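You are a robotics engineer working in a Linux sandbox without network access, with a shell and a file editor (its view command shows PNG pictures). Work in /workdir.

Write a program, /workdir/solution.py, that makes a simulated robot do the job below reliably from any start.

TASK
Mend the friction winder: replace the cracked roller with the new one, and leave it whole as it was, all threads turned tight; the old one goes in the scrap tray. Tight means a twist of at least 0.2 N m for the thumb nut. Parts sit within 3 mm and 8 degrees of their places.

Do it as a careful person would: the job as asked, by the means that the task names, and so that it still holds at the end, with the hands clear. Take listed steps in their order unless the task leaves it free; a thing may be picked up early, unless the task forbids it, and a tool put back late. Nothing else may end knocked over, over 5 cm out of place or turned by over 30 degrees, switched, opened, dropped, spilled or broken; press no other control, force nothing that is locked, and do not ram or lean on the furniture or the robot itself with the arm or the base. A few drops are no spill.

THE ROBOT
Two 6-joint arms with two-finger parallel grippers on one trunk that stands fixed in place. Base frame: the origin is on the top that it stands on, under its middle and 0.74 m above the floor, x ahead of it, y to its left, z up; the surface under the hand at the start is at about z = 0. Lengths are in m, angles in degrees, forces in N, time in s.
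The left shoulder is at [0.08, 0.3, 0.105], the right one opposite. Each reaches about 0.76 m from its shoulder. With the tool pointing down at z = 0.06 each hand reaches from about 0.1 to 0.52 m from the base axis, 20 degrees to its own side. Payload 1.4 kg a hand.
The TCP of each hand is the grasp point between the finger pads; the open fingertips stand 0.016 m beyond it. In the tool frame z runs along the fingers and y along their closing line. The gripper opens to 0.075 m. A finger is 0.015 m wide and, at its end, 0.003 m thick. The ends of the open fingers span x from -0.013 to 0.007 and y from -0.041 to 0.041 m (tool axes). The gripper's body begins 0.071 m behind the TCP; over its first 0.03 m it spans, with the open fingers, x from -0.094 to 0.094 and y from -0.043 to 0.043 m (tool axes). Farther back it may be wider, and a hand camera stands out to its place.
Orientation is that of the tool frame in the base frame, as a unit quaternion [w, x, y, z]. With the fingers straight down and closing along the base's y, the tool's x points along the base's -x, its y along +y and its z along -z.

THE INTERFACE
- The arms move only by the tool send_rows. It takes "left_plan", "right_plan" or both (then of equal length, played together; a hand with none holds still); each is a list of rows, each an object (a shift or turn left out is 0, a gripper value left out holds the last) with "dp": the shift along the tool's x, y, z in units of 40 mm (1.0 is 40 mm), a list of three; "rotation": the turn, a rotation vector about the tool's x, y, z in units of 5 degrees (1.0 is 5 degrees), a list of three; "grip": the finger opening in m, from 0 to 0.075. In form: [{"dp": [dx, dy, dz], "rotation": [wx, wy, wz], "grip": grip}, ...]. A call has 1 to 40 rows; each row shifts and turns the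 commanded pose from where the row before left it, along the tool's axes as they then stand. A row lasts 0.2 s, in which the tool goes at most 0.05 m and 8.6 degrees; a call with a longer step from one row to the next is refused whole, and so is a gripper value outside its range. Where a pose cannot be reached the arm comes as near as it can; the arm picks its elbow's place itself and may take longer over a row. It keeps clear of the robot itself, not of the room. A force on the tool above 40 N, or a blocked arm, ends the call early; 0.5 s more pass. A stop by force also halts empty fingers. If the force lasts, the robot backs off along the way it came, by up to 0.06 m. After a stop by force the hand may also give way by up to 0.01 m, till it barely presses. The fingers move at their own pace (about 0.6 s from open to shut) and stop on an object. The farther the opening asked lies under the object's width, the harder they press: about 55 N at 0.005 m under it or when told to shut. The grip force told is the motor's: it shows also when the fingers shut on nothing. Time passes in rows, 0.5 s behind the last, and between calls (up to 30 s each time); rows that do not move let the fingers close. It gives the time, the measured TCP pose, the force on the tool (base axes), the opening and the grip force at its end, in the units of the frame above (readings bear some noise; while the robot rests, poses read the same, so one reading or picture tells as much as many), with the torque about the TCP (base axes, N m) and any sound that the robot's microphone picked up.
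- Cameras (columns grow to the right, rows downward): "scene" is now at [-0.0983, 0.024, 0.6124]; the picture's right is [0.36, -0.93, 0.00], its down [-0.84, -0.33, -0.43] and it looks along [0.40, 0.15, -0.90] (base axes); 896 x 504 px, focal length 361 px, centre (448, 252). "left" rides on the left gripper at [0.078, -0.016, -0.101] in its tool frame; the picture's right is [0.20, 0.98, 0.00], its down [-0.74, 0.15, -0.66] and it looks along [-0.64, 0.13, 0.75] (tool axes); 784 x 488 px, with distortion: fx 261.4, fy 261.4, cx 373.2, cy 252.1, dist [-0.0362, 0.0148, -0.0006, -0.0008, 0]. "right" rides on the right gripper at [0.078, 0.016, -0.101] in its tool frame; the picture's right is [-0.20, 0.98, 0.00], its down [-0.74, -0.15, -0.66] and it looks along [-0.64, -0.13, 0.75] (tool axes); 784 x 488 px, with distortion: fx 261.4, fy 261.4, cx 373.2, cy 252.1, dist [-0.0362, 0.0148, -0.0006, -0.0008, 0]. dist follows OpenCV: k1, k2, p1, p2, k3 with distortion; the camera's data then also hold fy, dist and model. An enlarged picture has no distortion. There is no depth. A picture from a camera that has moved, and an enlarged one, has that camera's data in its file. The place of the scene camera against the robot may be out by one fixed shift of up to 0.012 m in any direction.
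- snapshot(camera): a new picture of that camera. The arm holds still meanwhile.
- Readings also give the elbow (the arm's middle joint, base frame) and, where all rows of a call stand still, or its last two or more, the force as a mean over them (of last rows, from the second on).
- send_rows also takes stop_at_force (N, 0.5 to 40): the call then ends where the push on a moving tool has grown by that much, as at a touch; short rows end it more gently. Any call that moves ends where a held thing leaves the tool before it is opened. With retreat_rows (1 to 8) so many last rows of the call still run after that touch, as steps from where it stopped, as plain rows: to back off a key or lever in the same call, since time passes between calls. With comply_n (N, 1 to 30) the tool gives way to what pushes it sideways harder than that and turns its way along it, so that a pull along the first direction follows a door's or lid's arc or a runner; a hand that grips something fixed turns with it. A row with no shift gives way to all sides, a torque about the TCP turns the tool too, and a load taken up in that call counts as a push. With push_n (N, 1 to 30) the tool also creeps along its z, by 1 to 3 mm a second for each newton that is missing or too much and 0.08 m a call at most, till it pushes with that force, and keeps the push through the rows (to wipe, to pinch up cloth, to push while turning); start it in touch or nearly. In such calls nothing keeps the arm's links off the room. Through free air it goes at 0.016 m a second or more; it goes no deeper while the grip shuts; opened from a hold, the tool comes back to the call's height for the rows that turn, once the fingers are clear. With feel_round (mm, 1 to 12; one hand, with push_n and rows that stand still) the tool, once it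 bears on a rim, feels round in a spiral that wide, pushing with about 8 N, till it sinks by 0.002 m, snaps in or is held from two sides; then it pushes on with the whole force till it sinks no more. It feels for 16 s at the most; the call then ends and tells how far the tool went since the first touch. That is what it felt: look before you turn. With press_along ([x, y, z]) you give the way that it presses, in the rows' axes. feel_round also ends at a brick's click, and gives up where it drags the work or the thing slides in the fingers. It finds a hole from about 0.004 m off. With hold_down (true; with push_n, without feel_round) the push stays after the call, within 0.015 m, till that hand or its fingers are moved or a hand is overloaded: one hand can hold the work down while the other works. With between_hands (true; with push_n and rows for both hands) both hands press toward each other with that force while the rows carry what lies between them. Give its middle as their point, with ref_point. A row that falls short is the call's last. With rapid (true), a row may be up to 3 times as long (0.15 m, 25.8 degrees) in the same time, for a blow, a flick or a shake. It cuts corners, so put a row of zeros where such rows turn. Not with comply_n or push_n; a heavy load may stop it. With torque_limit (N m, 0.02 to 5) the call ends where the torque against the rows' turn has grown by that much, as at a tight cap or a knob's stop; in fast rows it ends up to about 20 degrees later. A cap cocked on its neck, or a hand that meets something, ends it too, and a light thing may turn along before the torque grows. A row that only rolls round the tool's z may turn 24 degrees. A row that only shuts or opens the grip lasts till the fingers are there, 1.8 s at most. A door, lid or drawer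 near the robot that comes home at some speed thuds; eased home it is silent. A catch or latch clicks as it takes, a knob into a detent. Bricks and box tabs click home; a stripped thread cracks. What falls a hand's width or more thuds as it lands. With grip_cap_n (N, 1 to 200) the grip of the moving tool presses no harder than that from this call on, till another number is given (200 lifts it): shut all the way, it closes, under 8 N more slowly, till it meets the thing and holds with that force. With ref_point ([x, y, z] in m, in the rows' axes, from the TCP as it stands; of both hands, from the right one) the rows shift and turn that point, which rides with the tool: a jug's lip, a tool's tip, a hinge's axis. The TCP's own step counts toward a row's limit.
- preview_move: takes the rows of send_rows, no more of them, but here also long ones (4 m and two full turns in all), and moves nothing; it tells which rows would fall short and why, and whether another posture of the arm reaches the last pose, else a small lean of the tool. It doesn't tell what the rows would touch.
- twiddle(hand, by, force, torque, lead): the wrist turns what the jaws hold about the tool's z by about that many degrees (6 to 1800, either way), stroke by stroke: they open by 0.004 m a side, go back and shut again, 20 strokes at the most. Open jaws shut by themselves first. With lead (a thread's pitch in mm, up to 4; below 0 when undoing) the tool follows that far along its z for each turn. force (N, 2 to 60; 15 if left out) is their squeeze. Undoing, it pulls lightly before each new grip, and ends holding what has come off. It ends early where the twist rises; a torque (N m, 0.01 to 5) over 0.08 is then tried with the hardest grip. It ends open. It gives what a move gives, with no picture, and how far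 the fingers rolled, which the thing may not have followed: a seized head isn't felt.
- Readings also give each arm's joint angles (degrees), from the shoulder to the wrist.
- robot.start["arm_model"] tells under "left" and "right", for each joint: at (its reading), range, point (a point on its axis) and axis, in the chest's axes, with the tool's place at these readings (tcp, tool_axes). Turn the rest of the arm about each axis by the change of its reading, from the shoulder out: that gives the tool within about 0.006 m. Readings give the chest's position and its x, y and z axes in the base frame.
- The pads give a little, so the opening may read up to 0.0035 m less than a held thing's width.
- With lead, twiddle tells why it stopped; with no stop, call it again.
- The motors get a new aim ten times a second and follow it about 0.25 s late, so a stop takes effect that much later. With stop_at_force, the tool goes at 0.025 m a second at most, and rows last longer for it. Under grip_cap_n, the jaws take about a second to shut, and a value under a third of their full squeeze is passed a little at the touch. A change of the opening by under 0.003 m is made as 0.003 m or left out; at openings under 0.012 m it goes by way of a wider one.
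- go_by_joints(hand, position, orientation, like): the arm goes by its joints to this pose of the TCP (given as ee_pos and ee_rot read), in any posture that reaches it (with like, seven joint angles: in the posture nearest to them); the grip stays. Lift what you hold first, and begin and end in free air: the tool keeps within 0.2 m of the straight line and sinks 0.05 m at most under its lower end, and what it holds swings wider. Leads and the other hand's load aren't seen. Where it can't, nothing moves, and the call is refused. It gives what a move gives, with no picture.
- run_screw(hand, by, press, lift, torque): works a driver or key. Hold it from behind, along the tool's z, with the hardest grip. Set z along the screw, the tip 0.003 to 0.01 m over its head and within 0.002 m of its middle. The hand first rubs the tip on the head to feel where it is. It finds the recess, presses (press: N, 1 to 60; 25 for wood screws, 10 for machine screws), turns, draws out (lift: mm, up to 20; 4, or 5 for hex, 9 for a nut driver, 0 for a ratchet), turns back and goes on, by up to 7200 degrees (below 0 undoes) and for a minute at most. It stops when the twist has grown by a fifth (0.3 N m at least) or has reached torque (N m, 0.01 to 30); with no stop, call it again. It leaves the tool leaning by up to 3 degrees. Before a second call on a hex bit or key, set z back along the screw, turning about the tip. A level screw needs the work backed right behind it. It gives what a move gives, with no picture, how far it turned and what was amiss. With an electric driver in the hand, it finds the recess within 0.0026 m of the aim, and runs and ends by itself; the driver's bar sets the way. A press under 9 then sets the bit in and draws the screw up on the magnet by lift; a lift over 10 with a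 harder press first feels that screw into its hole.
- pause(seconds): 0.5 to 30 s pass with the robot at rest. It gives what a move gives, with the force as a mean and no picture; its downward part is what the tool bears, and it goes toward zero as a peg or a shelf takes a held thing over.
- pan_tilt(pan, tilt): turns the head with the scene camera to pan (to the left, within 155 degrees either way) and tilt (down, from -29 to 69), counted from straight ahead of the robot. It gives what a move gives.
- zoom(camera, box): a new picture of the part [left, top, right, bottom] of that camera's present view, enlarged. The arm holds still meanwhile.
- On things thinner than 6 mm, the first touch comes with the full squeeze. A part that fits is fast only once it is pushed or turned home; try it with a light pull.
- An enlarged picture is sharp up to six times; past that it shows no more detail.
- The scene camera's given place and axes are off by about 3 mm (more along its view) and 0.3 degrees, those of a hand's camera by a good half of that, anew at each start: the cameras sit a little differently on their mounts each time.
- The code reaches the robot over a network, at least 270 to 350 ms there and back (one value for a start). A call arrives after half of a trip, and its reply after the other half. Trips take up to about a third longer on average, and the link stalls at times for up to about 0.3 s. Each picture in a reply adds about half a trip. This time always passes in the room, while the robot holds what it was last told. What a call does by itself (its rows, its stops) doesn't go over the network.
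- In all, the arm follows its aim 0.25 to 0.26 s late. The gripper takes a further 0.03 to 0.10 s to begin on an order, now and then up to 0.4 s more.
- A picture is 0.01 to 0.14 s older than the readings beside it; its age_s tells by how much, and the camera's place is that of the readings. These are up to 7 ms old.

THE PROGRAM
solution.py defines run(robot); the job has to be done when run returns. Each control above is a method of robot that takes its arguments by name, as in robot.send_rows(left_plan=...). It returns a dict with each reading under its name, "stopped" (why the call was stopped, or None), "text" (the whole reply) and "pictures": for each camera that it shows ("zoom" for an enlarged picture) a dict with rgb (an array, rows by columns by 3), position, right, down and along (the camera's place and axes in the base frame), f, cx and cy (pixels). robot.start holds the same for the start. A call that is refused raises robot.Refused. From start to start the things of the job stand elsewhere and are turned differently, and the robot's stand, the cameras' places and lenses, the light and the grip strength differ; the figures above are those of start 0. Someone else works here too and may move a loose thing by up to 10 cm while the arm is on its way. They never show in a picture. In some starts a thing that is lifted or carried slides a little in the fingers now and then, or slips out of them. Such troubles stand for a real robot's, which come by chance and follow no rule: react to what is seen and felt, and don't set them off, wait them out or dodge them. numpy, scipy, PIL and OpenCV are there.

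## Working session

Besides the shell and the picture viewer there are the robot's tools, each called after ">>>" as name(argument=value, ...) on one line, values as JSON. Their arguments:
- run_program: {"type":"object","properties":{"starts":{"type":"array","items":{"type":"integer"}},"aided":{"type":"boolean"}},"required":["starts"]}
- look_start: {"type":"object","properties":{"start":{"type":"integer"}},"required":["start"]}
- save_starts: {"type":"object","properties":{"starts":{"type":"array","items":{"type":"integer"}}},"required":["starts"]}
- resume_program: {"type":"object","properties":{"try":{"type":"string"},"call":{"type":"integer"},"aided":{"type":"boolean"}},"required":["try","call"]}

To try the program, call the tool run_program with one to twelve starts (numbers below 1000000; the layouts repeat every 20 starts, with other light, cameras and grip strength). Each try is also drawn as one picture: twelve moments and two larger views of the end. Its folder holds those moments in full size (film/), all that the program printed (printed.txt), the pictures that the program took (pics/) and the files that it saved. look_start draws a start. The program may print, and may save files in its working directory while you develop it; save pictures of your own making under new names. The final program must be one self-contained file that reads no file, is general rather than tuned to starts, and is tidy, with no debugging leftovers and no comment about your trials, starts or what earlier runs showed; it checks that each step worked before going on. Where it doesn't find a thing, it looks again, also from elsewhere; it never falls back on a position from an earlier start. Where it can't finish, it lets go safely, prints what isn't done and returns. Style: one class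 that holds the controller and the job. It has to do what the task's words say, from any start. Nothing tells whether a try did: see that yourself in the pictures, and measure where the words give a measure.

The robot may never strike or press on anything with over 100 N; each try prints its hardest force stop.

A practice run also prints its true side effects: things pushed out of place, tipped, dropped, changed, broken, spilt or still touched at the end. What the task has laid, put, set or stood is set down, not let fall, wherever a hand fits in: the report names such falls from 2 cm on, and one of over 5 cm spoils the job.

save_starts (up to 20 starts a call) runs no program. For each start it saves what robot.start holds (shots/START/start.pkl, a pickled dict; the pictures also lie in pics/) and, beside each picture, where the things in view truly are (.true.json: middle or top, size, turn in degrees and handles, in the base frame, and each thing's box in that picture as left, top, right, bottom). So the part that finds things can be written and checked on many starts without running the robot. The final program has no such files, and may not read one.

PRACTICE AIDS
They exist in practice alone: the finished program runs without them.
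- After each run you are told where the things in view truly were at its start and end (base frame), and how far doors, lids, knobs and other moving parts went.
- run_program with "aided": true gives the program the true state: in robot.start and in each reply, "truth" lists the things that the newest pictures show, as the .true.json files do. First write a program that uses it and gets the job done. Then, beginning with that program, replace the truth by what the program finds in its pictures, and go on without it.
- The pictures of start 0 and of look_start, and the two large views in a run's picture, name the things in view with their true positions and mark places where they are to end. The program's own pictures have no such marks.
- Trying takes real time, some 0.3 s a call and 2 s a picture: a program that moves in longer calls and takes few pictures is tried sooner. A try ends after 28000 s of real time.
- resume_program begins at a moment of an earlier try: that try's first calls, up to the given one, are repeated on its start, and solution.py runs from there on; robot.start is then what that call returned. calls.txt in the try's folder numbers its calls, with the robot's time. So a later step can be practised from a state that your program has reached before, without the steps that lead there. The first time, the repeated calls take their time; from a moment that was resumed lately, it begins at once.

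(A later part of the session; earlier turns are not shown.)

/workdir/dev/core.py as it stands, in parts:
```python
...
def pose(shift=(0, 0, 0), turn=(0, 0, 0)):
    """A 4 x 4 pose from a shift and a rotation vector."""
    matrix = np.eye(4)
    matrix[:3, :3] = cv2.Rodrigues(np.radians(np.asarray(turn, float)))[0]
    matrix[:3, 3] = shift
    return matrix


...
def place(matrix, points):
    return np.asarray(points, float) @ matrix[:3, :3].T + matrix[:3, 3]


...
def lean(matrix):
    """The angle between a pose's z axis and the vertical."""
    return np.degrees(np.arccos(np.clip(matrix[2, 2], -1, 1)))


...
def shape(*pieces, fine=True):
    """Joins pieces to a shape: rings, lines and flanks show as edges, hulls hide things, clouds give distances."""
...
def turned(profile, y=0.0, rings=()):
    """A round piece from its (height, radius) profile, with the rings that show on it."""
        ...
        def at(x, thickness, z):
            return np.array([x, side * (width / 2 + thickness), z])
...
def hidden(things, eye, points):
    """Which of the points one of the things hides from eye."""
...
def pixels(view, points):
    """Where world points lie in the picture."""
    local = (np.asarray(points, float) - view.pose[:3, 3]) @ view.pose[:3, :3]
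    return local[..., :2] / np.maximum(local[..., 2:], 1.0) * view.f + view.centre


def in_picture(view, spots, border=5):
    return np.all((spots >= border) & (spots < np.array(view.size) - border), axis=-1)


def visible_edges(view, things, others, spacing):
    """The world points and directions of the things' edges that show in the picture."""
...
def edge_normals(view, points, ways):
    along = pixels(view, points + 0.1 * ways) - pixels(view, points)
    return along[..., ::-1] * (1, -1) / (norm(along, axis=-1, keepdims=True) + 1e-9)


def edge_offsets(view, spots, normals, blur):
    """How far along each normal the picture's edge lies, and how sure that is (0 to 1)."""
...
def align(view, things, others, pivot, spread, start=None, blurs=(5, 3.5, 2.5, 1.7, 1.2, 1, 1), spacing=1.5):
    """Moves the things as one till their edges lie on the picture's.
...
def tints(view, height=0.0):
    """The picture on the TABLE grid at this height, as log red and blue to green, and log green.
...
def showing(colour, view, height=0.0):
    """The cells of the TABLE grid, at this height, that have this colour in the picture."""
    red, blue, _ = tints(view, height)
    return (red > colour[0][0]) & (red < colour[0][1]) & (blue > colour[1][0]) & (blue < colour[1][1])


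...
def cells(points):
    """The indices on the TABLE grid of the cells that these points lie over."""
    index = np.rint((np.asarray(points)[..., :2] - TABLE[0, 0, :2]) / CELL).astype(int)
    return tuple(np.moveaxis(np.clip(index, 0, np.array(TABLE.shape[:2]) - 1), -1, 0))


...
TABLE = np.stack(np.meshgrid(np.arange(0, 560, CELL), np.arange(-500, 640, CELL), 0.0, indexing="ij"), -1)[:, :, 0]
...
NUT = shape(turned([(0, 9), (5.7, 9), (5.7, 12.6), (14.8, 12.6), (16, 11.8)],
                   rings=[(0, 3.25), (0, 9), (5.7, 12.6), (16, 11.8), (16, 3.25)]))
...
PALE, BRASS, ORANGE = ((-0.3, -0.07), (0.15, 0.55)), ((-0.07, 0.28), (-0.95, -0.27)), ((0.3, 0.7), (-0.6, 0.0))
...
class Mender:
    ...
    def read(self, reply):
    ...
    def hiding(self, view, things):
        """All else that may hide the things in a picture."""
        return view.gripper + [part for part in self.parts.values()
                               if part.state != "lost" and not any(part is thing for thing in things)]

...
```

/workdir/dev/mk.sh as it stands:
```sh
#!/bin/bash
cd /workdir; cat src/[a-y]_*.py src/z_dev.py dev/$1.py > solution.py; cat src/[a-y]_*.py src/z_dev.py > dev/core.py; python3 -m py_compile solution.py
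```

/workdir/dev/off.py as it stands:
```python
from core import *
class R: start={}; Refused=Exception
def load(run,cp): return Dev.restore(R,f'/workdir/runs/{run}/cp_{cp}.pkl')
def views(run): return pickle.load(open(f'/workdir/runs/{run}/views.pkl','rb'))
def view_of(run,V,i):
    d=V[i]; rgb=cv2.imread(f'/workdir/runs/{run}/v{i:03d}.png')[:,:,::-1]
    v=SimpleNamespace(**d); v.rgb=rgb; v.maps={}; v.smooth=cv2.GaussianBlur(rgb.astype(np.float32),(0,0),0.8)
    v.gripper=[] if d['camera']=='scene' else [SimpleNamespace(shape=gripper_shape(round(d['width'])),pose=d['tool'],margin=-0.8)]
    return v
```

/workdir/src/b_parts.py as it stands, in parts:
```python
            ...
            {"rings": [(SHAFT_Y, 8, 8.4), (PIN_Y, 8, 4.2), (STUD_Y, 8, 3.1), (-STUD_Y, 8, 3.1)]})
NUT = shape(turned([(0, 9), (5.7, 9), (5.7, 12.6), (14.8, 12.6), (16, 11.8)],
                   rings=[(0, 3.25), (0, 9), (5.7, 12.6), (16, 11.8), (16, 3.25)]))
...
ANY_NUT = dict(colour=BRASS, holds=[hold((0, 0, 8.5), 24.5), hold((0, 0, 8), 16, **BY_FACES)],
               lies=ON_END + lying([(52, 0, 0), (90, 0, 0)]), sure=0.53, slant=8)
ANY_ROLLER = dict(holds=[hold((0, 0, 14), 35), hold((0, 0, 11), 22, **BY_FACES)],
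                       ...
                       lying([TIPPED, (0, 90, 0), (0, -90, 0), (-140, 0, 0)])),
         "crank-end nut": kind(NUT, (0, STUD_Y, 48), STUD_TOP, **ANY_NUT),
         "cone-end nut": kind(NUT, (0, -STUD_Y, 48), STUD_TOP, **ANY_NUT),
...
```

View /workdir/pics/s.png

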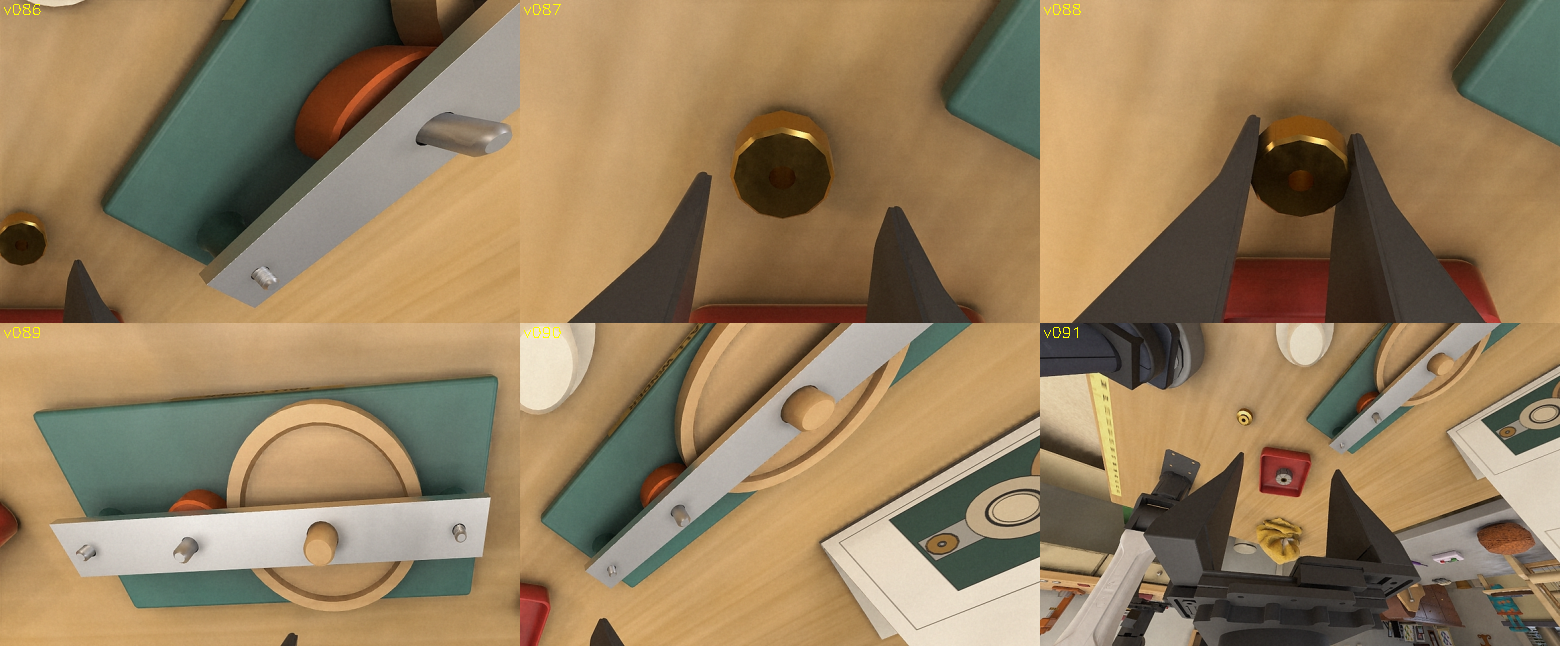

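```bash
cd /workdir; for s in 106 112 113 117 108 114; do r=runs/034_start$s; n=$(grep -n "MISHAP" $r/log.txt | head -1 | cut -d: -f1); echo == $s; tail -n +$n $r/log.txt | grep -E "MISHAP|->|locate|seek|spot|set_down|^fit|^park|^scrap|park " | uniq | cut -c1-175 | awk '/^fit crank-end/ && !/MISHAP/{exit} {print}' | grep -v "^fit cone-end" | head -32; done
```

```text
== 106
MISHAP the cone-end nut has left the fingers
  seek cone-end nut
MISHAP the cone-end nut wasn't found
  seek cone-end nut
MISHAP the cone-end nut wasn't found
  seek cone-end nut
MISHAP the cone-end nut wasn't found
  seek cone-end nut
   spot cone-end nut
    -> v131 merit 0.76 score 0.58 ['1(l180) 0.58/0.57', '7(l52) 0.46/0.51', '6(l52) 0.38/0.49', '0(l0) 0.49/0.43']  20s
   locate cone-end nut True s v133 0.46 n132 [ 1.8  0.9 -2.2 -0.  -0.1 -0. ] 
  park cone-end nut
   set_down cone-end nut
    spot cone-end nut
MISHAP there is no clear way for the hand
MISHAP there is no clear way for the hand
MISHAP there is no clear way for the hand
   locate cone-end nut False s v143 0.14 n129 [ 9.4  5.2  0.   0.1 -0.2  0.9] 
MISHAP the cone-end nut isn't where it was
== 112
MISHAP the cone-end nut isn't where it was
  seek cone-end nut
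   spot cone-end nut
    -> v98 merit 1.21 score 0.76 ['0(l0) 0.76/0.48', '12(l52) 0.31/0.76', '4(l52) 0.39/0.76', '3(l52) 0.29/0.75']  24s
   locate cone-end nut True s v100 0.63 n105 [-0.6 -0.5  0.3  0.2  0.4 -0. ] 
MISHAP the cone-end nut has left the fingers
  seek cone-end nut
   spot cone-end nut
    -> v107 merit 0.70 score 0.55 ['1(l180) 0.55/0.55', '2(l52) 0.35/0.46', '0(l0) 0.42/0.33', '8(l52) 0.20/0.42']  19s
   spot cone-end nut
    -> v111 merit 0.64 score 0.52 ['1(l180) 0.52/0.52', '2(l52) 0.34/0.45', '13(l52) 0.32/0.42', '0(l0) 0.42/0.31']  21s
   spot cone-end nut
    -> v120 merit 0.73 score 0.56 ['1(l180) 0.56/0.57', '2(l52) 0.39/0.51', '13(l52) 0.37/0.47', '0(l0) 0.45/0.31']  26s
MISHAP the cone-end nut wasn't found
  seek cone-end nut
   spot cone-end nut
    -> v128 merit 0.70 score 0.56 ['1(l180) 0.56/0.56', '2(l52) 0.38/0.47', '8(l52) 0.20/0.43', '0(l0) 0.42/0.33']  19s
   spot cone-end nut
    -> v132 merit 0.68 score 0.53 ['1(l180) 0.53/0.54', '2(l52) 0.41/0.44', '8(l52) 0.25/0.42', '13(l52) 0.32/0.41']  19s
   spot cone-end nut
    -> v141 merit 0.71 score 0.56 ['1(l180) 0.56/0.55', '2(l52) 0.38/0.48', '0(l0) 0.41/0.43', '8(l52) 0.19/0.43']  19s
MISHAP the cone-end nut wasn't found
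  seek cone-end nut
   spot cone-end nut
    -> v149 merit 0.70 score 0.55 ['1(l180) 0.55/0.56', '2(l52) 0.40/0.49', '3(l52) 0.39/0.46', '13(l52) 0.37/0.44']  21s
   spot cone-end nut
    -> v153 merit 0.67 score 0.52 ['1(l180) 0.52/0.52', '8(l52) 0.20/0.41', '13(l52) 0.33/0.40', '0(l0) 0.40/0.40']  16s
   spot cone-end nut
    -> v162 merit 0.72 score 0.58 ['1(l180) 0.58/0.58', '0(l0) 0.47/0.45', '2(l52) 0.30/0.43', '8(l52) 0.18/0.42']  18s
MISHAP the cone-end nut wasn't found
  seek cone-end nut
   spot cone-end nut
== 113
MISHAP the cone-end nut has left the fingers
  seek cone-end nut
   spot cone-end nut
    -> v94 merit 0.94 score 0.51 ['1(l180) 0.51/0.38', '2(l52) 0.32/0.43', '0(l0) 0.31/0.41', '9(l52) 0.18/0.40']  25s
   locate cone-end nut True s v96 0.36 n130 [-0.   1.1 -0.6  0.5 -0.2 -0. ] 
  park cone-end nut
   set_down cone-end nut
    spot cone-end nut
   locate cone-end nut False s v103 0.13 n129 [ 3.6 10.8 -0.6 -0.4  0.1  5.2] 
MISHAP the cone-end nut isn't where it was
  seek cone-end nut
   spot cone-end nut
    -> v109 merit 1.04 score 0.74 ['10(l52) 0.39/0.74', '0(l0) 0.74/0.45', '7(l52) 0.26/0.74', '9(l52) 0.27/0.74']  25s
   locate cone-end nut True s v111 0.62 n105 [-0.9 -1.  -0.7  0.2 -0.1 -0. ] 
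 locate cone-end nut True s v128 0.74 n105 [-0.3  0.3 -0.  -0.3  0.1  0.1] 
== 117
MISHAP the cone-end nut has left the fingers
  seek cone-end nut
   spot cone-end nut
    -> v95 merit 0.92 score 0.50 ['1(l180) 0.50/0.39', '3(l52) 0.31/0.45', '14(l90) 0.23/0.40', '15(l90) 0.21/0.39']  21s
   locate cone-end nut True s v97 0.44 n118 [ 2.2 -0.3 -2.   0.2 -0.2 -0. ] 
  park cone-end nut
   set_down cone-end nut
    spot cone-end nut
     -> v103 merit 0.97 score 0.75 ['6(l52) 0.36/0.76', '7(l52) 0.29/0.76', '9(l52) 0.29/0.75', '0(l0) 0.75/0.74']  19s
MISHAP there is no clear way for the hand
   locate cone-end nut True s v106 0.68 n105 [ 1.3 -1.5 -0.   0.1  0.4  0. ] 
 locate cone-end nut True s v125 0.77 n105 [-0.4  0.   0.5 -0.7 -0.   0. ] 
== 108
MISHAP the bar has left the fingers
park bar
 seek bar
  spot bar
   -> v59 merit 1.26 score 0.91 ['7(l10) 0.76/0.91', '1(l0) 0.91/0.91', '9(l10) 0.70/0.91', '3(l28) 0.31/0.91']  9s
  locate bar True s v61 0.97 n448 [ 0.2 -0.2 -0.6 -0.  -0.9  0.1] 
 set_down bar
  locate bar True s v65 0.97 n491 [-1.   0.5  0.8  0.2  0.3  0.1] 
scrap cracked roller
 set_down cracked roller
  locate cracked roller True s v72 0.84 n181 [-0.5 -0.5  0.6  0.3 -0.2  0. ] 
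fit new roller
  seek new roller
   spot new roller
    -> v78 merit 1.33 score 0.94 ['0(l0) 0.94/0.95', '14(l30) 0.21/0.94', '13(l30) 0.26/0.91', '17(l30) 0.36/0.54']  61s
   locate new roller True s v80 0.93 n181 [ 1.   0.   0.3 -0.   0.  -0.1] 
 locate new roller True s v85 0.87 n143 [-0.2 -0.4 -0.3  0.3  0.1 -0. ] 
fit bar
   locate bar True s v87 0.97 n482 [ 0.8  0.3  0.3  0.3 -1.3 -0.1] 
 locate bar True s v92 0.95 n452 [-0.4  0.2  0.1  0.1 -0.2  0.1] 
   locate cone-end nut True s v94 0.64 n106 [ 0.  -0.9  0.8  0.3  0.3  0. ] 
 locate cone-end nut True s v111 0.77 n106 [ 0.5  0.   0.  -0.2  0.4  0. ] 
== 114
MISHAP something lies where the cracked roller was to go
scrap cracked roller
 set_down cracked roller
  spot cracked roller
   -> v69 merit 0.33 score 0.35 ['4(l90) 0.21/0.35', '10(l90) 0.15/0.28', '5(l90) 0.08/0.28', '17(l30) 0.08/0.27']  60s
fit new roller
  seek new roller
   spot new roller
    -> v77 merit 1.36 score 0.96 ['0(l0) 0.96/0.96', '15(l30) 0.20/0.96', '14(l30) 0.21/0.95', '13(l30) 0.23/0.95']  40s
   locate new roller True s v79 0.87 n185 [ 0.1 -0.1 -0.1 -0.1  0.3  0. ] 
 locate new roller True s v84 0.83 n141 [ 0.3 -0.3  0.1  0.  -0.2  0. ] 
fit bar
   locate bar True s v86 0.98 n360 [ 2.3 -2.6  1.1  0.1  0.1  0.1] 
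 locate bar True s v91 0.98 n460 [-0.7  0.6  0.7  0.2 -0.4 -0. ] 
   locate cone-end nut False s v93 0.00 n105 [0. 0. 0. 0. 0. 0.] 
MISHAP the cone-end nut isn't where it was
  seek cone-end nut
   spot cone-end nut
    -> v99 merit 1.20 score 0.75 ['0(l0) 0.75/0.74', '6(l52) 0.30/0.74', '7(l52) 0.20/0.74', '5(l52) 0.39/0.73']  22s
   locate cone-end nut True s v101 0.60 n105 [-0.5 -0.9 -0.5  0.2 -0.5 -0. ] 
 locate cone-end nut True s v118 0.78 n105 [ 0.6  0.1 -0.1 -0.2  0.7  0. ] 
```

```bash
cd /workdir; cat > /tmp/t.py <<'E'
import sys; sys.path.insert(0,'dev')
from off import *
run='034_start106'; V=views(run); v=view_of(run,V,91); t=tints(v); m=showing(BRASS,v)
W=V[91]['winder']; c=place(W,(106-269,-34-140,0)); i,j=cells(c); sl=(slice(i-14,i+14),slice(j-14,j+14))
top=cv2.remap(v.rgb.copy(),pixels(v,TABLE).astype(np.float32),None,cv2.INTER_LINEAR)[:,:,::-1]
def up(a): return cv2.resize(a,None,fx=12,fy=12,interpolation=cv2.INTER_NEAREST)
def g(a,lo,hi): return cv2.applyColorMap((np.clip((a-lo)/(hi-lo),0,1)*255).astype(np.uint8),cv2.COLORMAP_JET)
cv2.imwrite('pics/s.png',np.hstack([up(top[sl]),up(g(t[0][sl],-.4,.4)),up(g(t[1][sl],-1,1)),up(g(t[2][sl],-1,1)),up(g(m[sl]*1.,0,1))]))
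print(t[0][sl][8:22:1,6:22:2].round(2)); print(t[1][sl][8:22,6:22:2].round(2))
E
python3 /tmp/t.py
```

```text
[[-0.01 -0.02 -0.02 -0.03 -0.02 -0.02 -0.03 -0.03]
 [-0.01 -0.02 -0.02 -0.02 -0.02 -0.02 -0.03 -0.03]
 [-0.02 -0.02 -0.02 -0.02 -0.03 -0.03 -0.03 -0.03]
 [-0.02 -0.03 -0.02 -0.02 -0.03 -0.03 -0.03 -0.04]
 [-0.02 -0.02 -0.02 -0.04 -0.03 -0.03 -0.03 -0.04]
 [-0.02 -0.02 -0.01 -0.04 -0.02 -0.03 -0.03 -0.03]
 [-0.02 -0.02 -0.02 -0.03 -0.02 -0.03 -0.03 -0.02]
 [-0.03 -0.02 -0.02 -0.02 -0.02 -0.03 -0.03 -0.04]
 [-0.03 -0.02 -0.02 -0.02 -0.02 -0.03 -0.03 -0.03]
 [-0.02 -0.02 -0.02 -0.01 -0.02 -0.03 -0.02 -0.03]
 [-0.01 -0.   -0.01  0.01 -0.   -0.03 -0.02 -0.03]
 [ 0.04  0.02 -0.08 -0.1   0.13 -0.01 -0.03 -0.04]
 [ 0.08  0.02 -0.1  -0.18  0.06  0.11 -0.03 -0.03]
 [-0.02 -0.   -0.05 -0.19 -0.12  0.23 -0.01 -0.03]]
[[ 0.04  0.06  0.07  0.07  0.08  0.07  0.09  0.09]
 [ 0.04  0.06  0.05  0.07  0.08  0.08  0.08  0.1 ]
 [ 0.05  0.06  0.07  0.07  0.08  0.08  0.08  0.1 ]
 [ 0.06  0.08  0.08  0.08  0.08  0.09  0.1   0.1 ]
 [ 0.07  0.09  0.08  0.08  0.08  0.09  0.1   0.1 ]
 [ 0.07  0.08  0.08  0.08  0.07  0.09  0.11  0.11]
 [ 0.07  0.06  0.07  0.07  0.08  0.09  0.11  0.11]
 [ 0.07  0.08  0.08  0.09  0.08  0.09  0.11  0.11]
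 [ 0.07  0.08  0.09  0.08  0.08  0.09  0.1   0.09]
 [ 0.06  0.06  0.06  0.07  0.08  0.1   0.1   0.1 ]
 [ 0.02 -0.08 -0.14 -0.06  0.06  0.1   0.1   0.1 ]
 [-0.22 -0.28 -0.15 -0.03 -0.28  0.07  0.09  0.09]
 [-0.54 -0.37 -0.13  0.03 -0.3  -0.12  0.09  0.09]
 [-0.27 -0.33 -0.17  0.05  0.03 -0.5   0.07  0.09]]
```

View /workdir/pics/s.png

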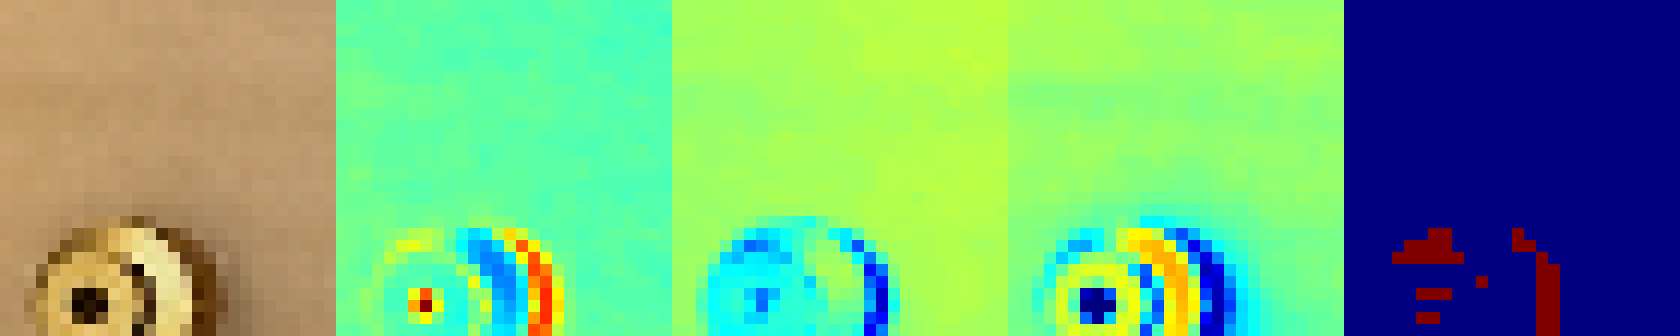

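```bash
cd /workdir; cat > /tmp/t.py <<'E'
import sys; sys.path.insert(0,'dev')
from off import *
ims=[]
for run,i in (('034_start106',131),('034_start112',107),('034_start113',94),('034_start117',95),('034_start112',98),('034_start117',103)):
    V=views(run); v=view_of(run,V,i); at=V[i]['best'][2]; th=SimpleNamespace(shape=NUT,pose=at)
    p,w=visible_edges(v,[th],v.gripper,0.7); s=pixels(v,p); e,su=edge_offsets(v,s,edge_normals(v,p,w),1)
    c=s.mean(0).astype(int); R=95; x0,y0=max(c[0]-R,0),max(c[1]-R,0); im=cv2.resize(v.rgb[y0:y0+2*R,x0:x0+2*R,::-1],(570,570),interpolation=cv2.INTER_CUBIC)
    for q,k in zip(s,su): cv2.circle(im,tuple(((q-(x0,y0)+.5)*3).astype(int)),1,(0,255,0) if k>.5 else (255,0,255),-1)
    ims.append(im); print(run,i,at[:3,3].round(1),'px/mm %.1f'%(v.f/norm(v.pose[:3,3]-at[:3,3])))
cv2.imwrite('pics/s.png',np.vstack([np.hstack(ims[:3]),np.hstack(ims[3:])]))
E
python3 /tmp/t.py; for s in 106 113; do r=runs/034_start$s; n=$(grep -n "^  park cone-end" $r/log.txt | head -1 | cut -d: -f1); sed -n "$((n-10)),$((n+42))p" $r/log.txt | cut -c1-170; echo; done
```

```text
034_start106 131 [124.9 -34.4  19.3] px/mm 4.6
034_start112 107 [106.2  -3.2  18.4] px/mm 4.6
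034_start113 94 [213.5 -21.2  18.5] px/mm 4.7
034_start117 95 [198.3 -29.7  18.8] px/mm 4.6
034_start112 98 [154.   15.2   0.7] px/mm 4.3
034_start117 103 [104.4 -55.6   0.4] px/mm 4.3
    -> v131 merit 0.76 score 0.58 ['1(l180) 0.58/0.57', '7(l52) 0.46/0.51', '6(l52) 0.38/0.49', '0(l0) 0.49/0.43']  20s
  reach_for cone-end nut
      . 517 t1061 n20 [-139.6 -169.9   45.5] y-122.5 l39.3 lag [ 0.6 -0.   1.8 -0.4  0.   0.3] Fz 1 Tz 0.04 w40.0 
   take_bearings False a v132 0.70 n16 [ 0.4  0.  -0.1 -0.   0.   0. ] 
   locate cone-end nut True s v133 0.46 n132 [ 1.8  0.9 -2.2 -0.  -0.1 -0. ] 
      . 520 t1064 n3 [-137.6 -169.1   25. ] y-122.5 l39.5 lag [0.4 0.2 0.1 0.  0.1 0.2] Fz 1 Tz 0.00 w40.0 
      . 521 t1066 n2 [-137.1 -168.9   17.8] y-122.3 l39.9 lag [-0.1 -0.  -0.7  0.3 -0.2  0. ] Fz 3 Tz 0.02 w39.9 
      . 522 t1067 n2 [-137.1 -169.6   18.1] y-122.3 l40.0 lag [ 0.   0.7 -0.3  0.3  0.3 -0. ] Fz 1 Tz -0.01 w24.8 
      . 523 t1068 n2 [-138.1 -167.    26. ] y-122.5 l39.4 lag [ 1.1 -2.7  6.9 -1.  -0.5  0.2] Fz -1 Tz -0.01 w24.8 
  check_grasp  a v134 0.56 n107 [-0.8 -0.3  0.9 -0.   1.1  0. ] s v134 0.58 n108 [-1.1 -0.2  1.3 -0.   1.1  0. ] 
  park cone-end nut
   check_grasp  a v135 0.58 n107 [-0.2  0.   0.3 -0.   0.   0. ] s v135 0.59 n108 [-0.3  0.1  0.5 -0.1 -0.1  0. ] 
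      . 527 t1102 n43 [-167.8 -181.3   44.3] y29.6 l37.4 lag [-2.5  1.8 -4.9  0.9  1.2 -0.3] Fz 1 Tz -0.03 w24.8 
   check_grasp  a v136 0.53 n107 [-0.1  0.   0.1 -0.1  0.   0. ] s v136 0.52 n108 [-0.2  0.1  0.4  0.1 -0.3 -0.1] 
   set_down cone-end nut
      . 529 t1104 n2 [-170.  -179.1   31.8] y29.7 l37.9 lag [-0.1 -0.3  0.6 -0.3 -0.1 -0.3] Fz 2 Tz -0.02 w24.8 
    lower
      . 530 t1106 n3 [-170.5 -179.3   27.3] y29.3 l38.1 lag [ 0.4 -0.1  0.5 -0.3 -0.3  0.1] Fz -1 Tz 0.01 w24.8 
      . 531 t1107 n3 [-170.6 -180.2   26. ] y29.2 l38.2 lag [ 0.4  0.8 -2.2  0.2 -0.1  0.1] Fz 1 Tz 0.00 w24.8 
      . 532 t1108 n3 [-170.8 -180.8   25.5] y29.2 l38.6 lag [ 0.6  1.3 -5.7  0.6 -0.4  0.2] Fz 3 Tz -0.01 w24.8 
      . 533 t1110 n2 [-171.4 -180.3   25.9] y29.0 l38.8 lag [ 0.6 -0.4 -0.4  0.2 -0.2  0.2] Fz -1 Tz 0.00 w24.8 
      . 534 t1111 n2 [-171.5 -180.5   26.1] y29.0 l39.0 lag [ 0.7 -0.2 -0.6  0.4 -0.3  0.1] Fz 0 Tz 0.02 w39.8 
      . 535 t1113 n4 [-172.2 -179.5   51.3] y28.7 l39.3 lag [ 0.8 -1.   3.  -0.3 -0.6  0.4] Fz -2 Tz 0.01 w39.8 
    spot cone-end nut
      . 536 t1126 n28 [ -98.5 -142.6  112.2] y-69.4 l0.6 lag [ 0.3  0.7 -2.1  0.3 -0.5 -0.7] Fz -1 Tz 0.06 w74.8 
     take_bearings True a v137 0.90 n757 [ 0.1 -0.6 -0.1  0.  -0.   0.2] 
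     find_tray False False v138 [490. 203.] 87
  reach_for cone-end nut
MISHAP there is no clear way for the hand
recover
      . 539 t1135 n4 [ -96.3 -142.4  154.2] y-69.1 l4.7 lag [-1.5 -0.1  2.8 -0.4 -0.2 -0.2] Fz -2 Tz -0.04 w74.8 
      . 540 t1140 n17 [  1.4  59.2 170.6] y-16.0 l5.6 lag [-1.3  0.8 -0.6  0.8  0.2  0.5] Fz 2 Tz 0.01 w49.8 
 take_bearings True a v139 0.93 n1408 [ 0.5  0.9  0.  -0.1  0.2 -0.2] 
fit cone-end nut
 fetch cone-end nut
  reach_for cone-end nut
MISHAP there is no clear way for the hand
recover
      . 542 t1158 n4 [  3.   58.6 213.1] y-16.6 l15.3 lag [-1.3 -0.3  2.6 -0.1 -0.4 -0. ] Fz 2 Tz -0.05 w49.8 
      . 543 t1160 n4 [ -0.3  60.1 173.2] y-15.8 l5.8 lag [ 0.3 -0.1 -3.1  0.4  0.7  0.4] Fz -1 Tz -0.08 w49.8 
 take_bearings True a v140 0.93 n1405 [ 0.1 -0.7  0.3 -0.   0.   0.3] 
fit cone-end nut
 fetch cone-end nut
  reach_for cone-end nut
MISHAP there is no clear way for the hand
recover
      . 545 t1180 n4 [  0.8  61.7 215.8] y-15.8 l15.3 lag [-0.7 -0.9  2.6 -0.  -0.6 -0.1] Fz 3 Tz 0.05 w49.8 
      . 546 t1182 n4 [  0.7  59.7 174.4] y-15.7 l5.8 lag [-0.7  0.2 -4.2  0.4  0.7  0.2] Fz 3 Tz 0.04 w49.8 
 take_bearings True a v141 0.93 n1407 [-0.2 -0.  -0.1 -0.  -0.   0. ] 
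fit cone-end nut
 fetch cone-end nut
  reach_for cone-end nut
      . 548 t1194 n29 [-172.6 -186.3   54.6] y31.8 l24.4 lag [-0.5  1.2 -0.3  0.1 -0.2  0.1] Fz 2 Tz -0.03 w39.8 

  reach_for cone-end nut
      . 459 t907 n11 [ -58.4 -164.3   46.8] y-92.6 l29.8 lag [ 1.   0.3 -0.2 -0.1 -0.  -0.2] Fz 3 Tz -0.01 w39.8 
   take_bearings False a v95 0.75 n214 [-0.8 -0.7 -0.3  0.4 -0.1 -0.1] 
   locate cone-end nut True s v96 0.36 n130 [-0.   1.1 -0.6  0.5 -0.2 -0. ] 
      . 462 t910 n3 [ -56.8 -163.8   27.4] y-92.5 l29.6 lag [-0.6  0.8 -0.3  0.2 -0.3 -0.3] Fz 2 Tz -0.02 w39.8 
      . 463 t912 n3 [ -56.2 -162.4   19.4] y-92.9 l29.1 lag [-1.2 -0.7 -0.4 -0.3  0.   0.1] Fz 2 Tz 0.06 w39.8 
      . 464 t913 n1 [ -57.6 -163.1   18.3] y-93.0 l29.3 lag [ 0.2  0.1  0.7 -0.1  0.   0.1] Fz 3 Tz -0.01 w39.8 
      . 465 t914 n2 [ -56.6 -163.4   18. ] y-93.0 l29.4 lag [-1.   0.3  0.3  0.1  0.2  0. ] Fz 1 Tz 0.00 w24.6 
      . 466 t916 n2 [ -58.2 -160.    25.9] y-93.0 l28.5 lag [ 1.8 -3.4  7.1 -0.9 -0.6 -0. ] Fz -2 Tz 0.01 w24.6 
  check_grasp  a v97 0.40 n109 [-0.8 -0.3  1.9  0.3  2.  -0.2] s v97 0.47 n108 [-1.8 -0.2  3.3  0.5  2.  -0.3] 
  park cone-end nut
   check_grasp  a v98 0.36 n110 [-0.6 -0.4  1.6  0.3  2.  -0.1] s v98 0.44 n108 [-1.7 -0.2  3.1  0.4  2.  -0.3] 
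      . 469 t936 n22 [-156.7 -202.4   45.8] y43.2 l37.8 lag [-3.7  1.3 -4.3  0.7  1.  -0.2] Fz 1 Tz -0.01 w24.6 
   check_grasp  a v99 0.49 n107 [-0.2  0.   0.3  0.   0.1 -0. ] s v99 0.46 n108 [-1.2  0.2  1.9  0.2 -2.2 -0.2] 
   set_down cone-end nut
      . 471 t939 n2 [-162.  -201.1   34.8] y42.8 l37.7 lag [ 1.8 -0.1 -0.  -0.2  0.1  0.2] Fz 1 Tz -0.03 w24.6 
      . 472 t940 n1 [-160.3 -201.1   32. ] y43.0 l38.0 lag [ 0.1 -0.   0.8 -0.  -0.1  0. ] Fz 1 Tz -0.02 w24.6 
    lower
      . 473 t941 n2 [-162.4 -201.4   28.1] y42.7 l38.0 lag [ 2.2  0.2 -0.1  0.1 -0.2  0.3] Fz -0 Tz -0.06 w24.6 
      . 474 t942 n2 [-161.8 -202.2   26.5] y42.7 l38.1 lag [ 1.5  1.  -2.5  0.3 -0.1  0.3] Fz 2 Tz -0.01 w24.6 
      . 475 t944 n2 [-162.1 -204.3   26.1] y42.5 l38.8 lag [ 1.7  3.2 -6.1  1.1 -0.3  0.5] Fz 2 Tz -0.02 w24.6 
      . 476 t945 n2 [-162.1 -204.7   26.5] y42.8 l39.2 lag [-0.   0.4 -0.4  0.3 -0.2 -0.2] Fz -0 Tz -0.03 w24.6 
      . 477 t946 n2 [-162.7 -204.7   27.1] y42.4 l39.3 lag [ 0.6  0.4 -1.   0.5 -0.2  0.1] Fz 0 Tz 0.02 w39.7 
      . 478 t948 n4 [-164.3 -203.7   51.4] y42.5 l39.5 lag [ 1.7 -1.   3.5 -0.  -0.3 -0.1] Fz -1 Tz -0.02 w39.7 
    spot cone-end nut
      . 479 t953 n18 [ -95.4 -165.5  114.3] y-69.6 l0.6 lag [-0.4  0.3 -4.1  0.6 -0.1 -0.3] Fz -1 Tz 0.01 w74.7 
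     take_bearings True a v100 0.89 n620 [ 0.2 -1.7 -0.4  0.  -0.   0.3] 
     find_tray False False v101 [0. 0.] 0
  reach_for cone-end nut
      . 482 t966 n17 [-165.1 -210.3   54.7] y-132.1 l12.6 lag [ 0.2 -0.5  0.2 -0.1  0.2  0.4] Fz -2 Tz 0.04 w39.7 
   take_bearings False a v102 0.00 n0 [0. 0. 0. 0. 0. 0.] s v102 0.00 n0 [0. 0. 0. 0. 0. 0.] 
   locate cone-end nut False s v103 0.13 n129 [ 3.6 10.8 -0.6 -0.4  0.1  5.2] 
MISHAP the cone-end nut isn't where it was
recover
      . 485 t969 n4 [-165.8 -209.3   97. ] y-132.5 l9.9 lag [ 0.7 -1.   2.7 -0.5 -0.2 -0.2] Fz 0 Tz -0.06 w39.7 
      . 486 t992 n35 [  1.1  60.3 172.4] y-13.2 l5.8 lag [-1.2 -0.3 -2.3  1.1  0.4 -0.3] Fz 1 Tz 0.02 w49.8 
 take_bearings True a v104 0.88 n1409 [ 0.4  0.1  0.4 -0.2 -0.  -0.1] 
fit cone-end nut
 fetch cone-end nut
  seek cone-end nut
      . 488 t998 n16 [-109.9 -128.4  186.4] y-69.8 l9.4 lag [ 1.4 -1.5  3.6 -0.5 -0.4 -0.2] Fz -3 Tz 0.05 w74.7 
   take_bearings True a v105 0.91 n778 [-0.6 -0.1  0.4  0.2  0.   0. ] 
   find_tray False False v106 [0. 0.] 0
   spot cone-end nut
      . 491 t1001 n6 [ -99.6 -153.7  113. ] y-70.1 l0.6 lag [-1.   1.4 -3.   0.3  0.5  0.1] Fz 1 Tz 0.03 w74.7 
    take_bearings True a v107 0.87 n679 [ 0.   0.9 -0.4  0.   0.  -0.1] 
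    find_tray False False v108 [0. 0.] 0
    identify cone-end nut
    -> v109 merit 1.04 score 0.74 ['10(l52) 0.39/0.74', '0(l0) 0.74/0.45', '7(l52) 0.26/0.74', '9(l52) 0.27/0.74']  25s
  reach_for cone-end nut
      . 495 t1030 n9 [-154.7 -189.    47.2] y-83.8 l0.5 lag [-0.2  1.1 -1.6 -0.2 -0.1  0.1] Fz -1 Tz -0.01 w39.7 
   take_bearings False a v110 0.80 n203 [ 0.  -1.4 -0.5  0.  -0.2  0.2] 
   locate cone-end nut True s v111 0.62 n105 [-0.9 -1.  -0.7  0.2 -0.1 -0. ] 
```

View /workdir/pics/s.png

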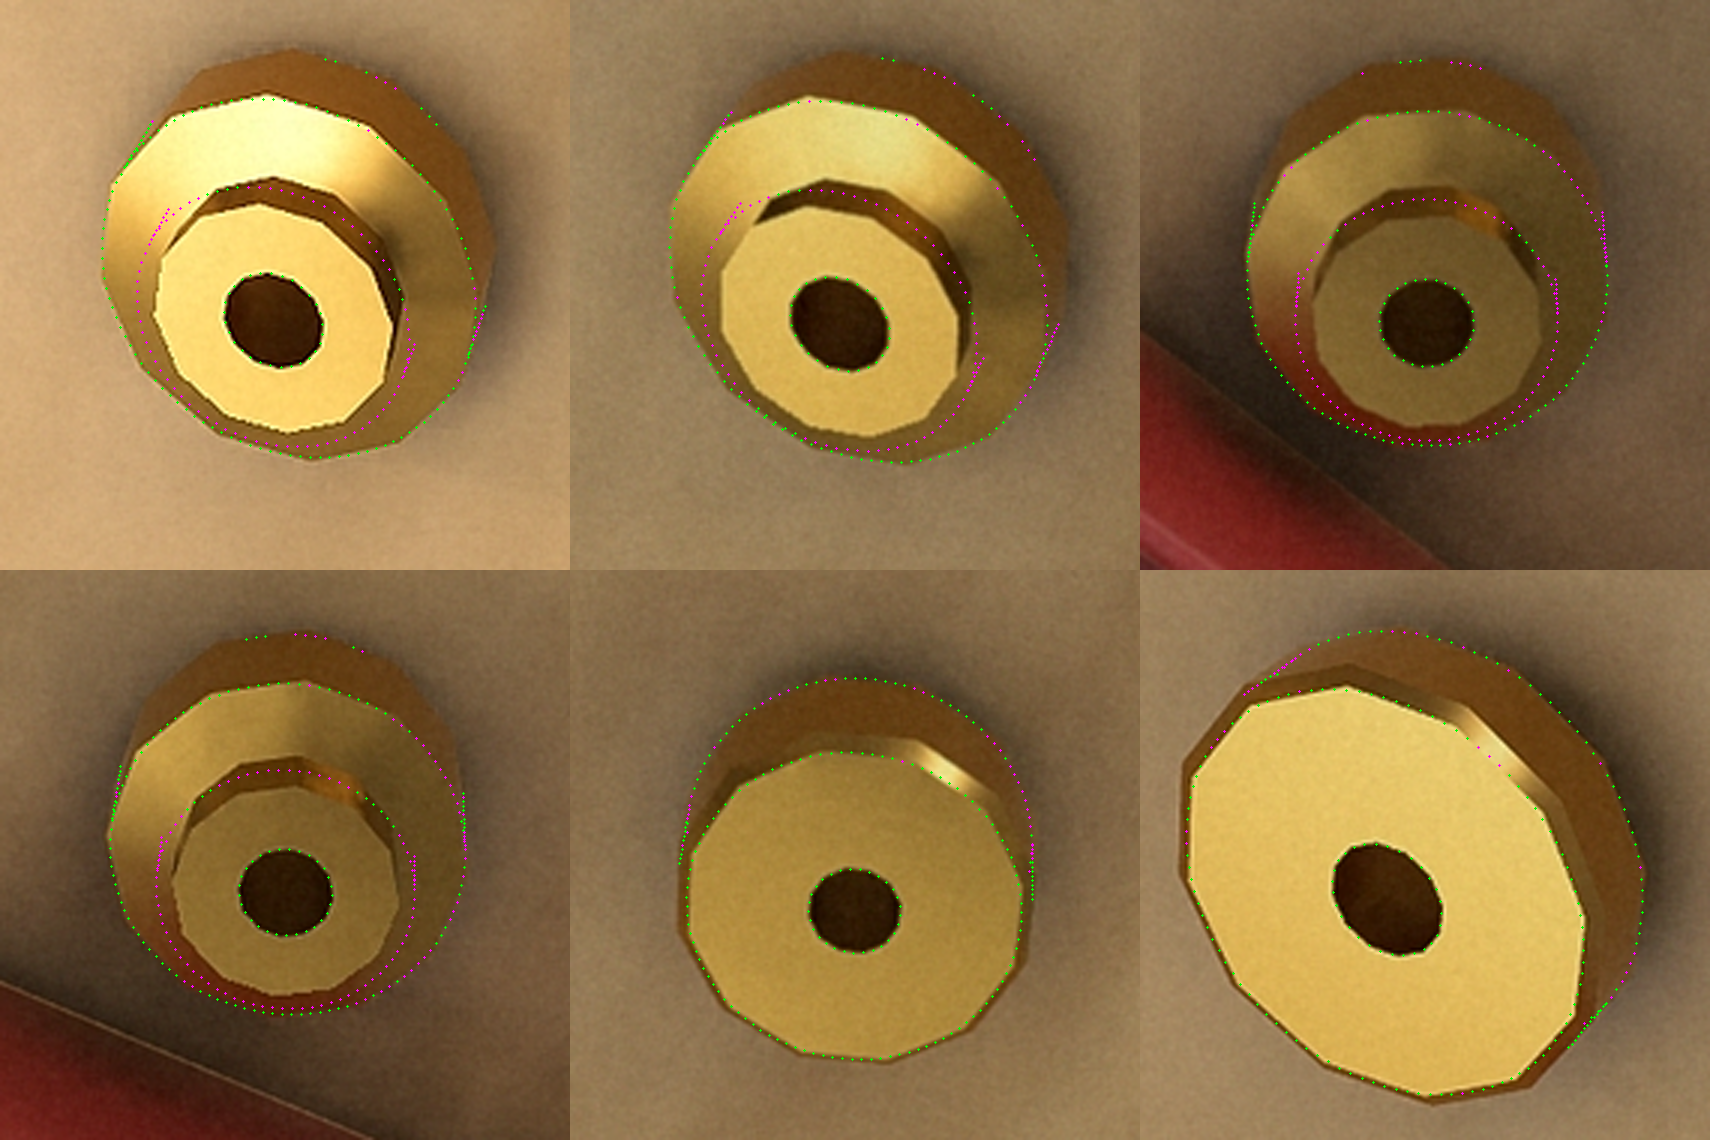

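```bash
cd /workdir; cat > /tmp/t.py <<'E'
import sys; sys.path.insert(0,'dev')
from off import *
from scipy.optimize import least_squares
data=[]
for run,i in (('034_start106',131),('034_start112',107),('034_start112',111),('034_start112',120),('034_start113',94),('034_start117',95),('034_start106',133),('034_start113',96),('034_start117',97)):
    V=views(run); v=view_of(run,V,i)
    at=V[i]['best'][2] if 'best' in V[i] else V[i]['fits'][-1][1].motion@V[i]['parts']['cone-end nut'][1]
    eye=v.pose[:3,3]; p=at[:3,3]; p=p+(p-eye)*(16-p[2])/(p[2]-eye[2]); data.append((v,p))
    print(run,i,p.round(1),'view angle %.0f'%np.degrees(np.arctan2(norm((eye-p)[:2]),(eye-p)[2])))
a=np.linspace(0,2*np.pi,72,endpoint=False); C=np.c_[np.cos(a),np.sin(a),0*a]; Wd=np.c_[-np.sin(a),np.cos(a),0*a]
rings=np.array([(0,3.3),(0,7.9),(3.5,7.9),(6.5,12.7),(15,12.7)]); P=np.array([p for v,p in data])
form=shape(turned([(0,7.7),(3.5,7.7),(6.5,12.5),(15,12.5),(16,11.5)]))
for blur in (3,3,2,2,1.5,1.5,1.2):
    obs=[]
    for k,(v,_) in enumerate(data):
        for j,(z,r) in enumerate(rings):
            pts=P[k]+C*r-(0,0,z); s=pixels(v,pts); n=edge_normals(v,pts,Wd); e,su=edge_offsets(v,s,n,blur)
            su=su*~hidden([SimpleNamespace(shape=form,pose=pose(P[k],(180,0,0)))]+v.gripper,v.pose[:3,3],pts)
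            obs.append((k,j,s+e[:,None]*n,n,su))
    def f(x):
        R=x[:10].reshape(5,2); Q=x[10:].reshape(-1,3)
        return np.concatenate([((pixels(data[k][0],Q[k]+C*R[j,1]-(0,0,R[j,0]))-t)*n).sum(1)*su for k,j,t,n,su in obs]+[R[:2,0]*100,(Q[:,2]-16)*6])
    x=least_squares(f,np.r_[rings.ravel(),P.ravel()]).x; rings=x[:10].reshape(5,2); P=x[10:].reshape(-1,3)
print(rings,P[:,2],[np.mean([su.sum() for k,j,t,n,su in obs if j==J]).round() for J in range(5)])
E
python3 /tmp/t.py
```

```text
034_start106 131 [124.9 -36.1  16. ] view angle 27
034_start112 107 [106.1  -4.5  16. ] view angle 28
034_start112 111 [106.   -4.7  16. ] view angle 27
034_start112 120 [106.7  -5.2  16. ] view angle 29
034_start113 94 [214.2 -22.3  16. ] view angle 27
034_start117 95 [199.  -30.9  16. ] view angle 27
034_start106 133 [125.7 -35.8  16. ] view angle 66
034_start113 96 [213.6 -23.3  16. ] view angle 58
034_start117 97 [198.9 -31.2  16. ] view angle 67
[[   -0.       3.25]
 [    0.       7.89]
 [  897.11 -4448.81]
 [    5.99    12.77]
 [   15.29    12.7 ]] [16.04 15.93 15.98 16.   16.01 16.01 16.16 16.01 15.92] [np.float64(71.0), np.float64(67.0), np.float64(1.0), np.float64(52.0), np.float64(21.0)]
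```

```bash
cd /workdir; cat > /tmp/t.py <<'E'
import sys,glob; sys.path.insert(0,'dev')
from off import *
prof=[(0,7.9),(4,7.9),(6,12.7),(15,12.7),(16,11.8)]; base=[(0,3.25),(0,7.9),(6,12.7),(16,11.8),(16,3.25)]
forms={'old':NUT,'new':shape(turned(prof,rings=base)),'root':shape(turned(prof,rings=base+[(4,7.9)])),'root+top':shape(turned(prof,rings=base+[(4,7.9),(15,12.7)]))}
res={}
for d in sorted(glob.glob('runs/034*')):
    run=d[5:]; V=views(run)
    for i,x in enumerate(V):
        w=x.get('what')
        if not w or not w[1] or 'nut' not in w[1]: continue
        if w[0]=='identify': at=x['best'][2]
        else:
            f=max((f for n,f in x['fits']),key=lambda f:f.score)
            if f.score<0.3: continue
            at=f.motion@x['parts'][w[1]][1]
        if at is None: continue
        key=(w[0],'up' if lean(at)<20 else 'down' if lean(at)>160 else 'side')
        if len(res.get(key,[]))>45: continue
        v=view_of(run,V,i); row=[]
        for form in forms.values():
            f=align(v,[SimpleNamespace(shape=form,pose=at)],v.gripper,pose(place(at,(0,0,8))),np.array([2,2,2,1,1,1.])); row.append([f.score,*f.change[:3]])
        res.setdefault(key,[]).append(row)
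for k,r in res.items(): r=np.array(r); print(k,len(r),'mean',r[:,:,0].mean(0),'min',r[:,:,0].min(0),'dz',r[:,:,3].mean(0),'dxy',norm(r[:,:,1:3],axis=2).mean(0))
E
python3 /tmp/t.py
```

```text
('check_grasp', 'up') 46 mean [0.7  0.71 0.71 0.69] min [0.52 0.53 0.53 0.56] dz [ 0.06  0.01  0.01 -0.08] dxy [0.07 0.08 0.08 0.1 ]
('locate', 'up') 46 mean [0.7  0.69 0.69 0.67] min [0.53 0.5  0.5  0.53] dz [-0.03 -0.1  -0.1  -0.14] dxy [0.07 0.12 0.12 0.12]
('identify', 'down') 18 mean [0.54 0.81 0.79 0.74] min [0.5  0.77 0.76 0.71] dz [ 0.16 -1.77 -1.59 -1.76] dxy [0.09 1.01 0.9  1.  ]
('locate', 'down') 3 mean [0.4  0.73 0.65 0.62] min [0.36 0.65 0.57 0.56] dz [ 0.02 -1.01 -0.99 -0.97] dxy [0.21 2.33 2.3  2.22]
('check_grasp', 'down') 6 mean [0.39 0.62 0.54 0.54] min [0.14 0.14 0.12 0.16] dz [-0.02 -0.08 -0.09 -0.1 ] dxy [0.06 0.5  0.52 0.48]
('check_grasp', 'side') 3 mean [0.52 0.89 0.79 0.78] min [0.49 0.86 0.77 0.75] dz [-0.23 -1.01 -1.05 -0.84] dxy [0.02 0.09 0.09 0.08]
('identify', 'up') 5 mean [0.75 0.76 0.76 0.75] min [0.71 0.7  0.7  0.72] dz [ 0.02 -0.02 -0.02 -0.22] dxy [0.06 0.1  0.1  0.12]
```

```bash
cd /workdir; python3 - <<'E'
p='src/b_parts.py'; s=open(p).read()
old=s[s.index("NUT = shape("):s.index("CONE = ")]
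s=s.replace(old,'''NUT = shape(turned([(0, 7.9), (4, 7.9), (6, 12.7), (15, 12.7), (16, 11.8)],
                   rings=[(0, 3.25), (0, 7.9), (6, 12.7), (16, 11.8), (16, 3.25)]))
''').replace("sure=0.53","sure=0.45"); open(p,'w').write(s)
E
dev/mk.sh y6; cat > dev/nutdata.py <<'E'
import sys,glob,os; sys.path.insert(0,'dev')
from off import *
def cases(pattern):
    for d in sorted(sum((glob.glob('runs/'+p) for p in pattern),[])):
        run=d[5:]; V=views(run); m=load(run,'01' if os.path.exists(d+'/cp_01.pkl') else 'cal')
        for i,x in enumerate(V):
            if x['f']>(400 if x['camera']=='scene' else 300) or i<8: continue
            for n in ('cone-end nut','crank-end nut'):
                st,at=x['parts'][n][:2]
                if st=='lost' or lean(at)>20:
                    nxt=[y['best'] for y in V[i:] if y.get('what')==('identify',n)]
                    if not nxt or nxt[0][1]<.49 or any(y['held']==n for y in V[i:i+[y.get('best') is nxt[0] for y in V[i:]].index(True)]): continue
                    at=nxt[0][2]
                elif st!='loose': continue
                for k,(s,p,_) in x['parts'].items(): m.parts[k].state,m.parts[k].pose=s,p
                v=view_of(run,V,i); nut=m.parts[n]; nut.state='lost'; c=place(at,(0,0,8)); eye=v.pose[:3,3]
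                if not in_picture(v,pixels(v,c),15) or hidden(m.hiding(v,[nut]),eye,place(at,NUT.corners)).mean()>.3: continue
                yield run,i,m,v,nut,at,c+(c-eye)*c[2]/(eye[2]-c[2])
E
cat > /tmp/t.py <<'E'
import sys; sys.path.insert(0,'dev')
from nutdata import *
A=[];B=[];n=0
for run,i,m,v,nut,at,c in cases(['029*','034*']):
    t=tints(v); near=norm(TABLE-c,axis=2)<30; on=np.zeros(near.shape,bool); on[near]=hidden([SimpleNamespace(shape=NUT,pose=at,margin=2)],v.pose[:3,3],TABLE[near])
    A.append(t[:,on].T); B.append(t[:,m.field&~near&(norm(TABLE-c,axis=2)<130)&np.isfinite(t[0])].T[::5]); n+=1
A=np.vstack(A);B=np.vstack(B); print(n,len(A),len(B))
def h(X):
    H=np.histogram2d(-X[:,1],X[:,0],bins=(160,140),range=((-.6,1),(-.7,.7)))[0]; im=cv2.applyColorMap((np.log1p(H)/np.log1p(H.max())*255).astype(np.uint8),cv2.COLORMAP_INFERNO); im=cv2.resize(im,None,fx=4,fy=4,interpolation=0)
    im[::80]=90; im[:,40::80]=90; im[240]=200; im[:,280]=200; return im
cv2.imwrite('pics/s.png',np.hstack([h(A),h(B)]))
E
python3 /tmp/t.py
```

```text
408 73078 862671
```

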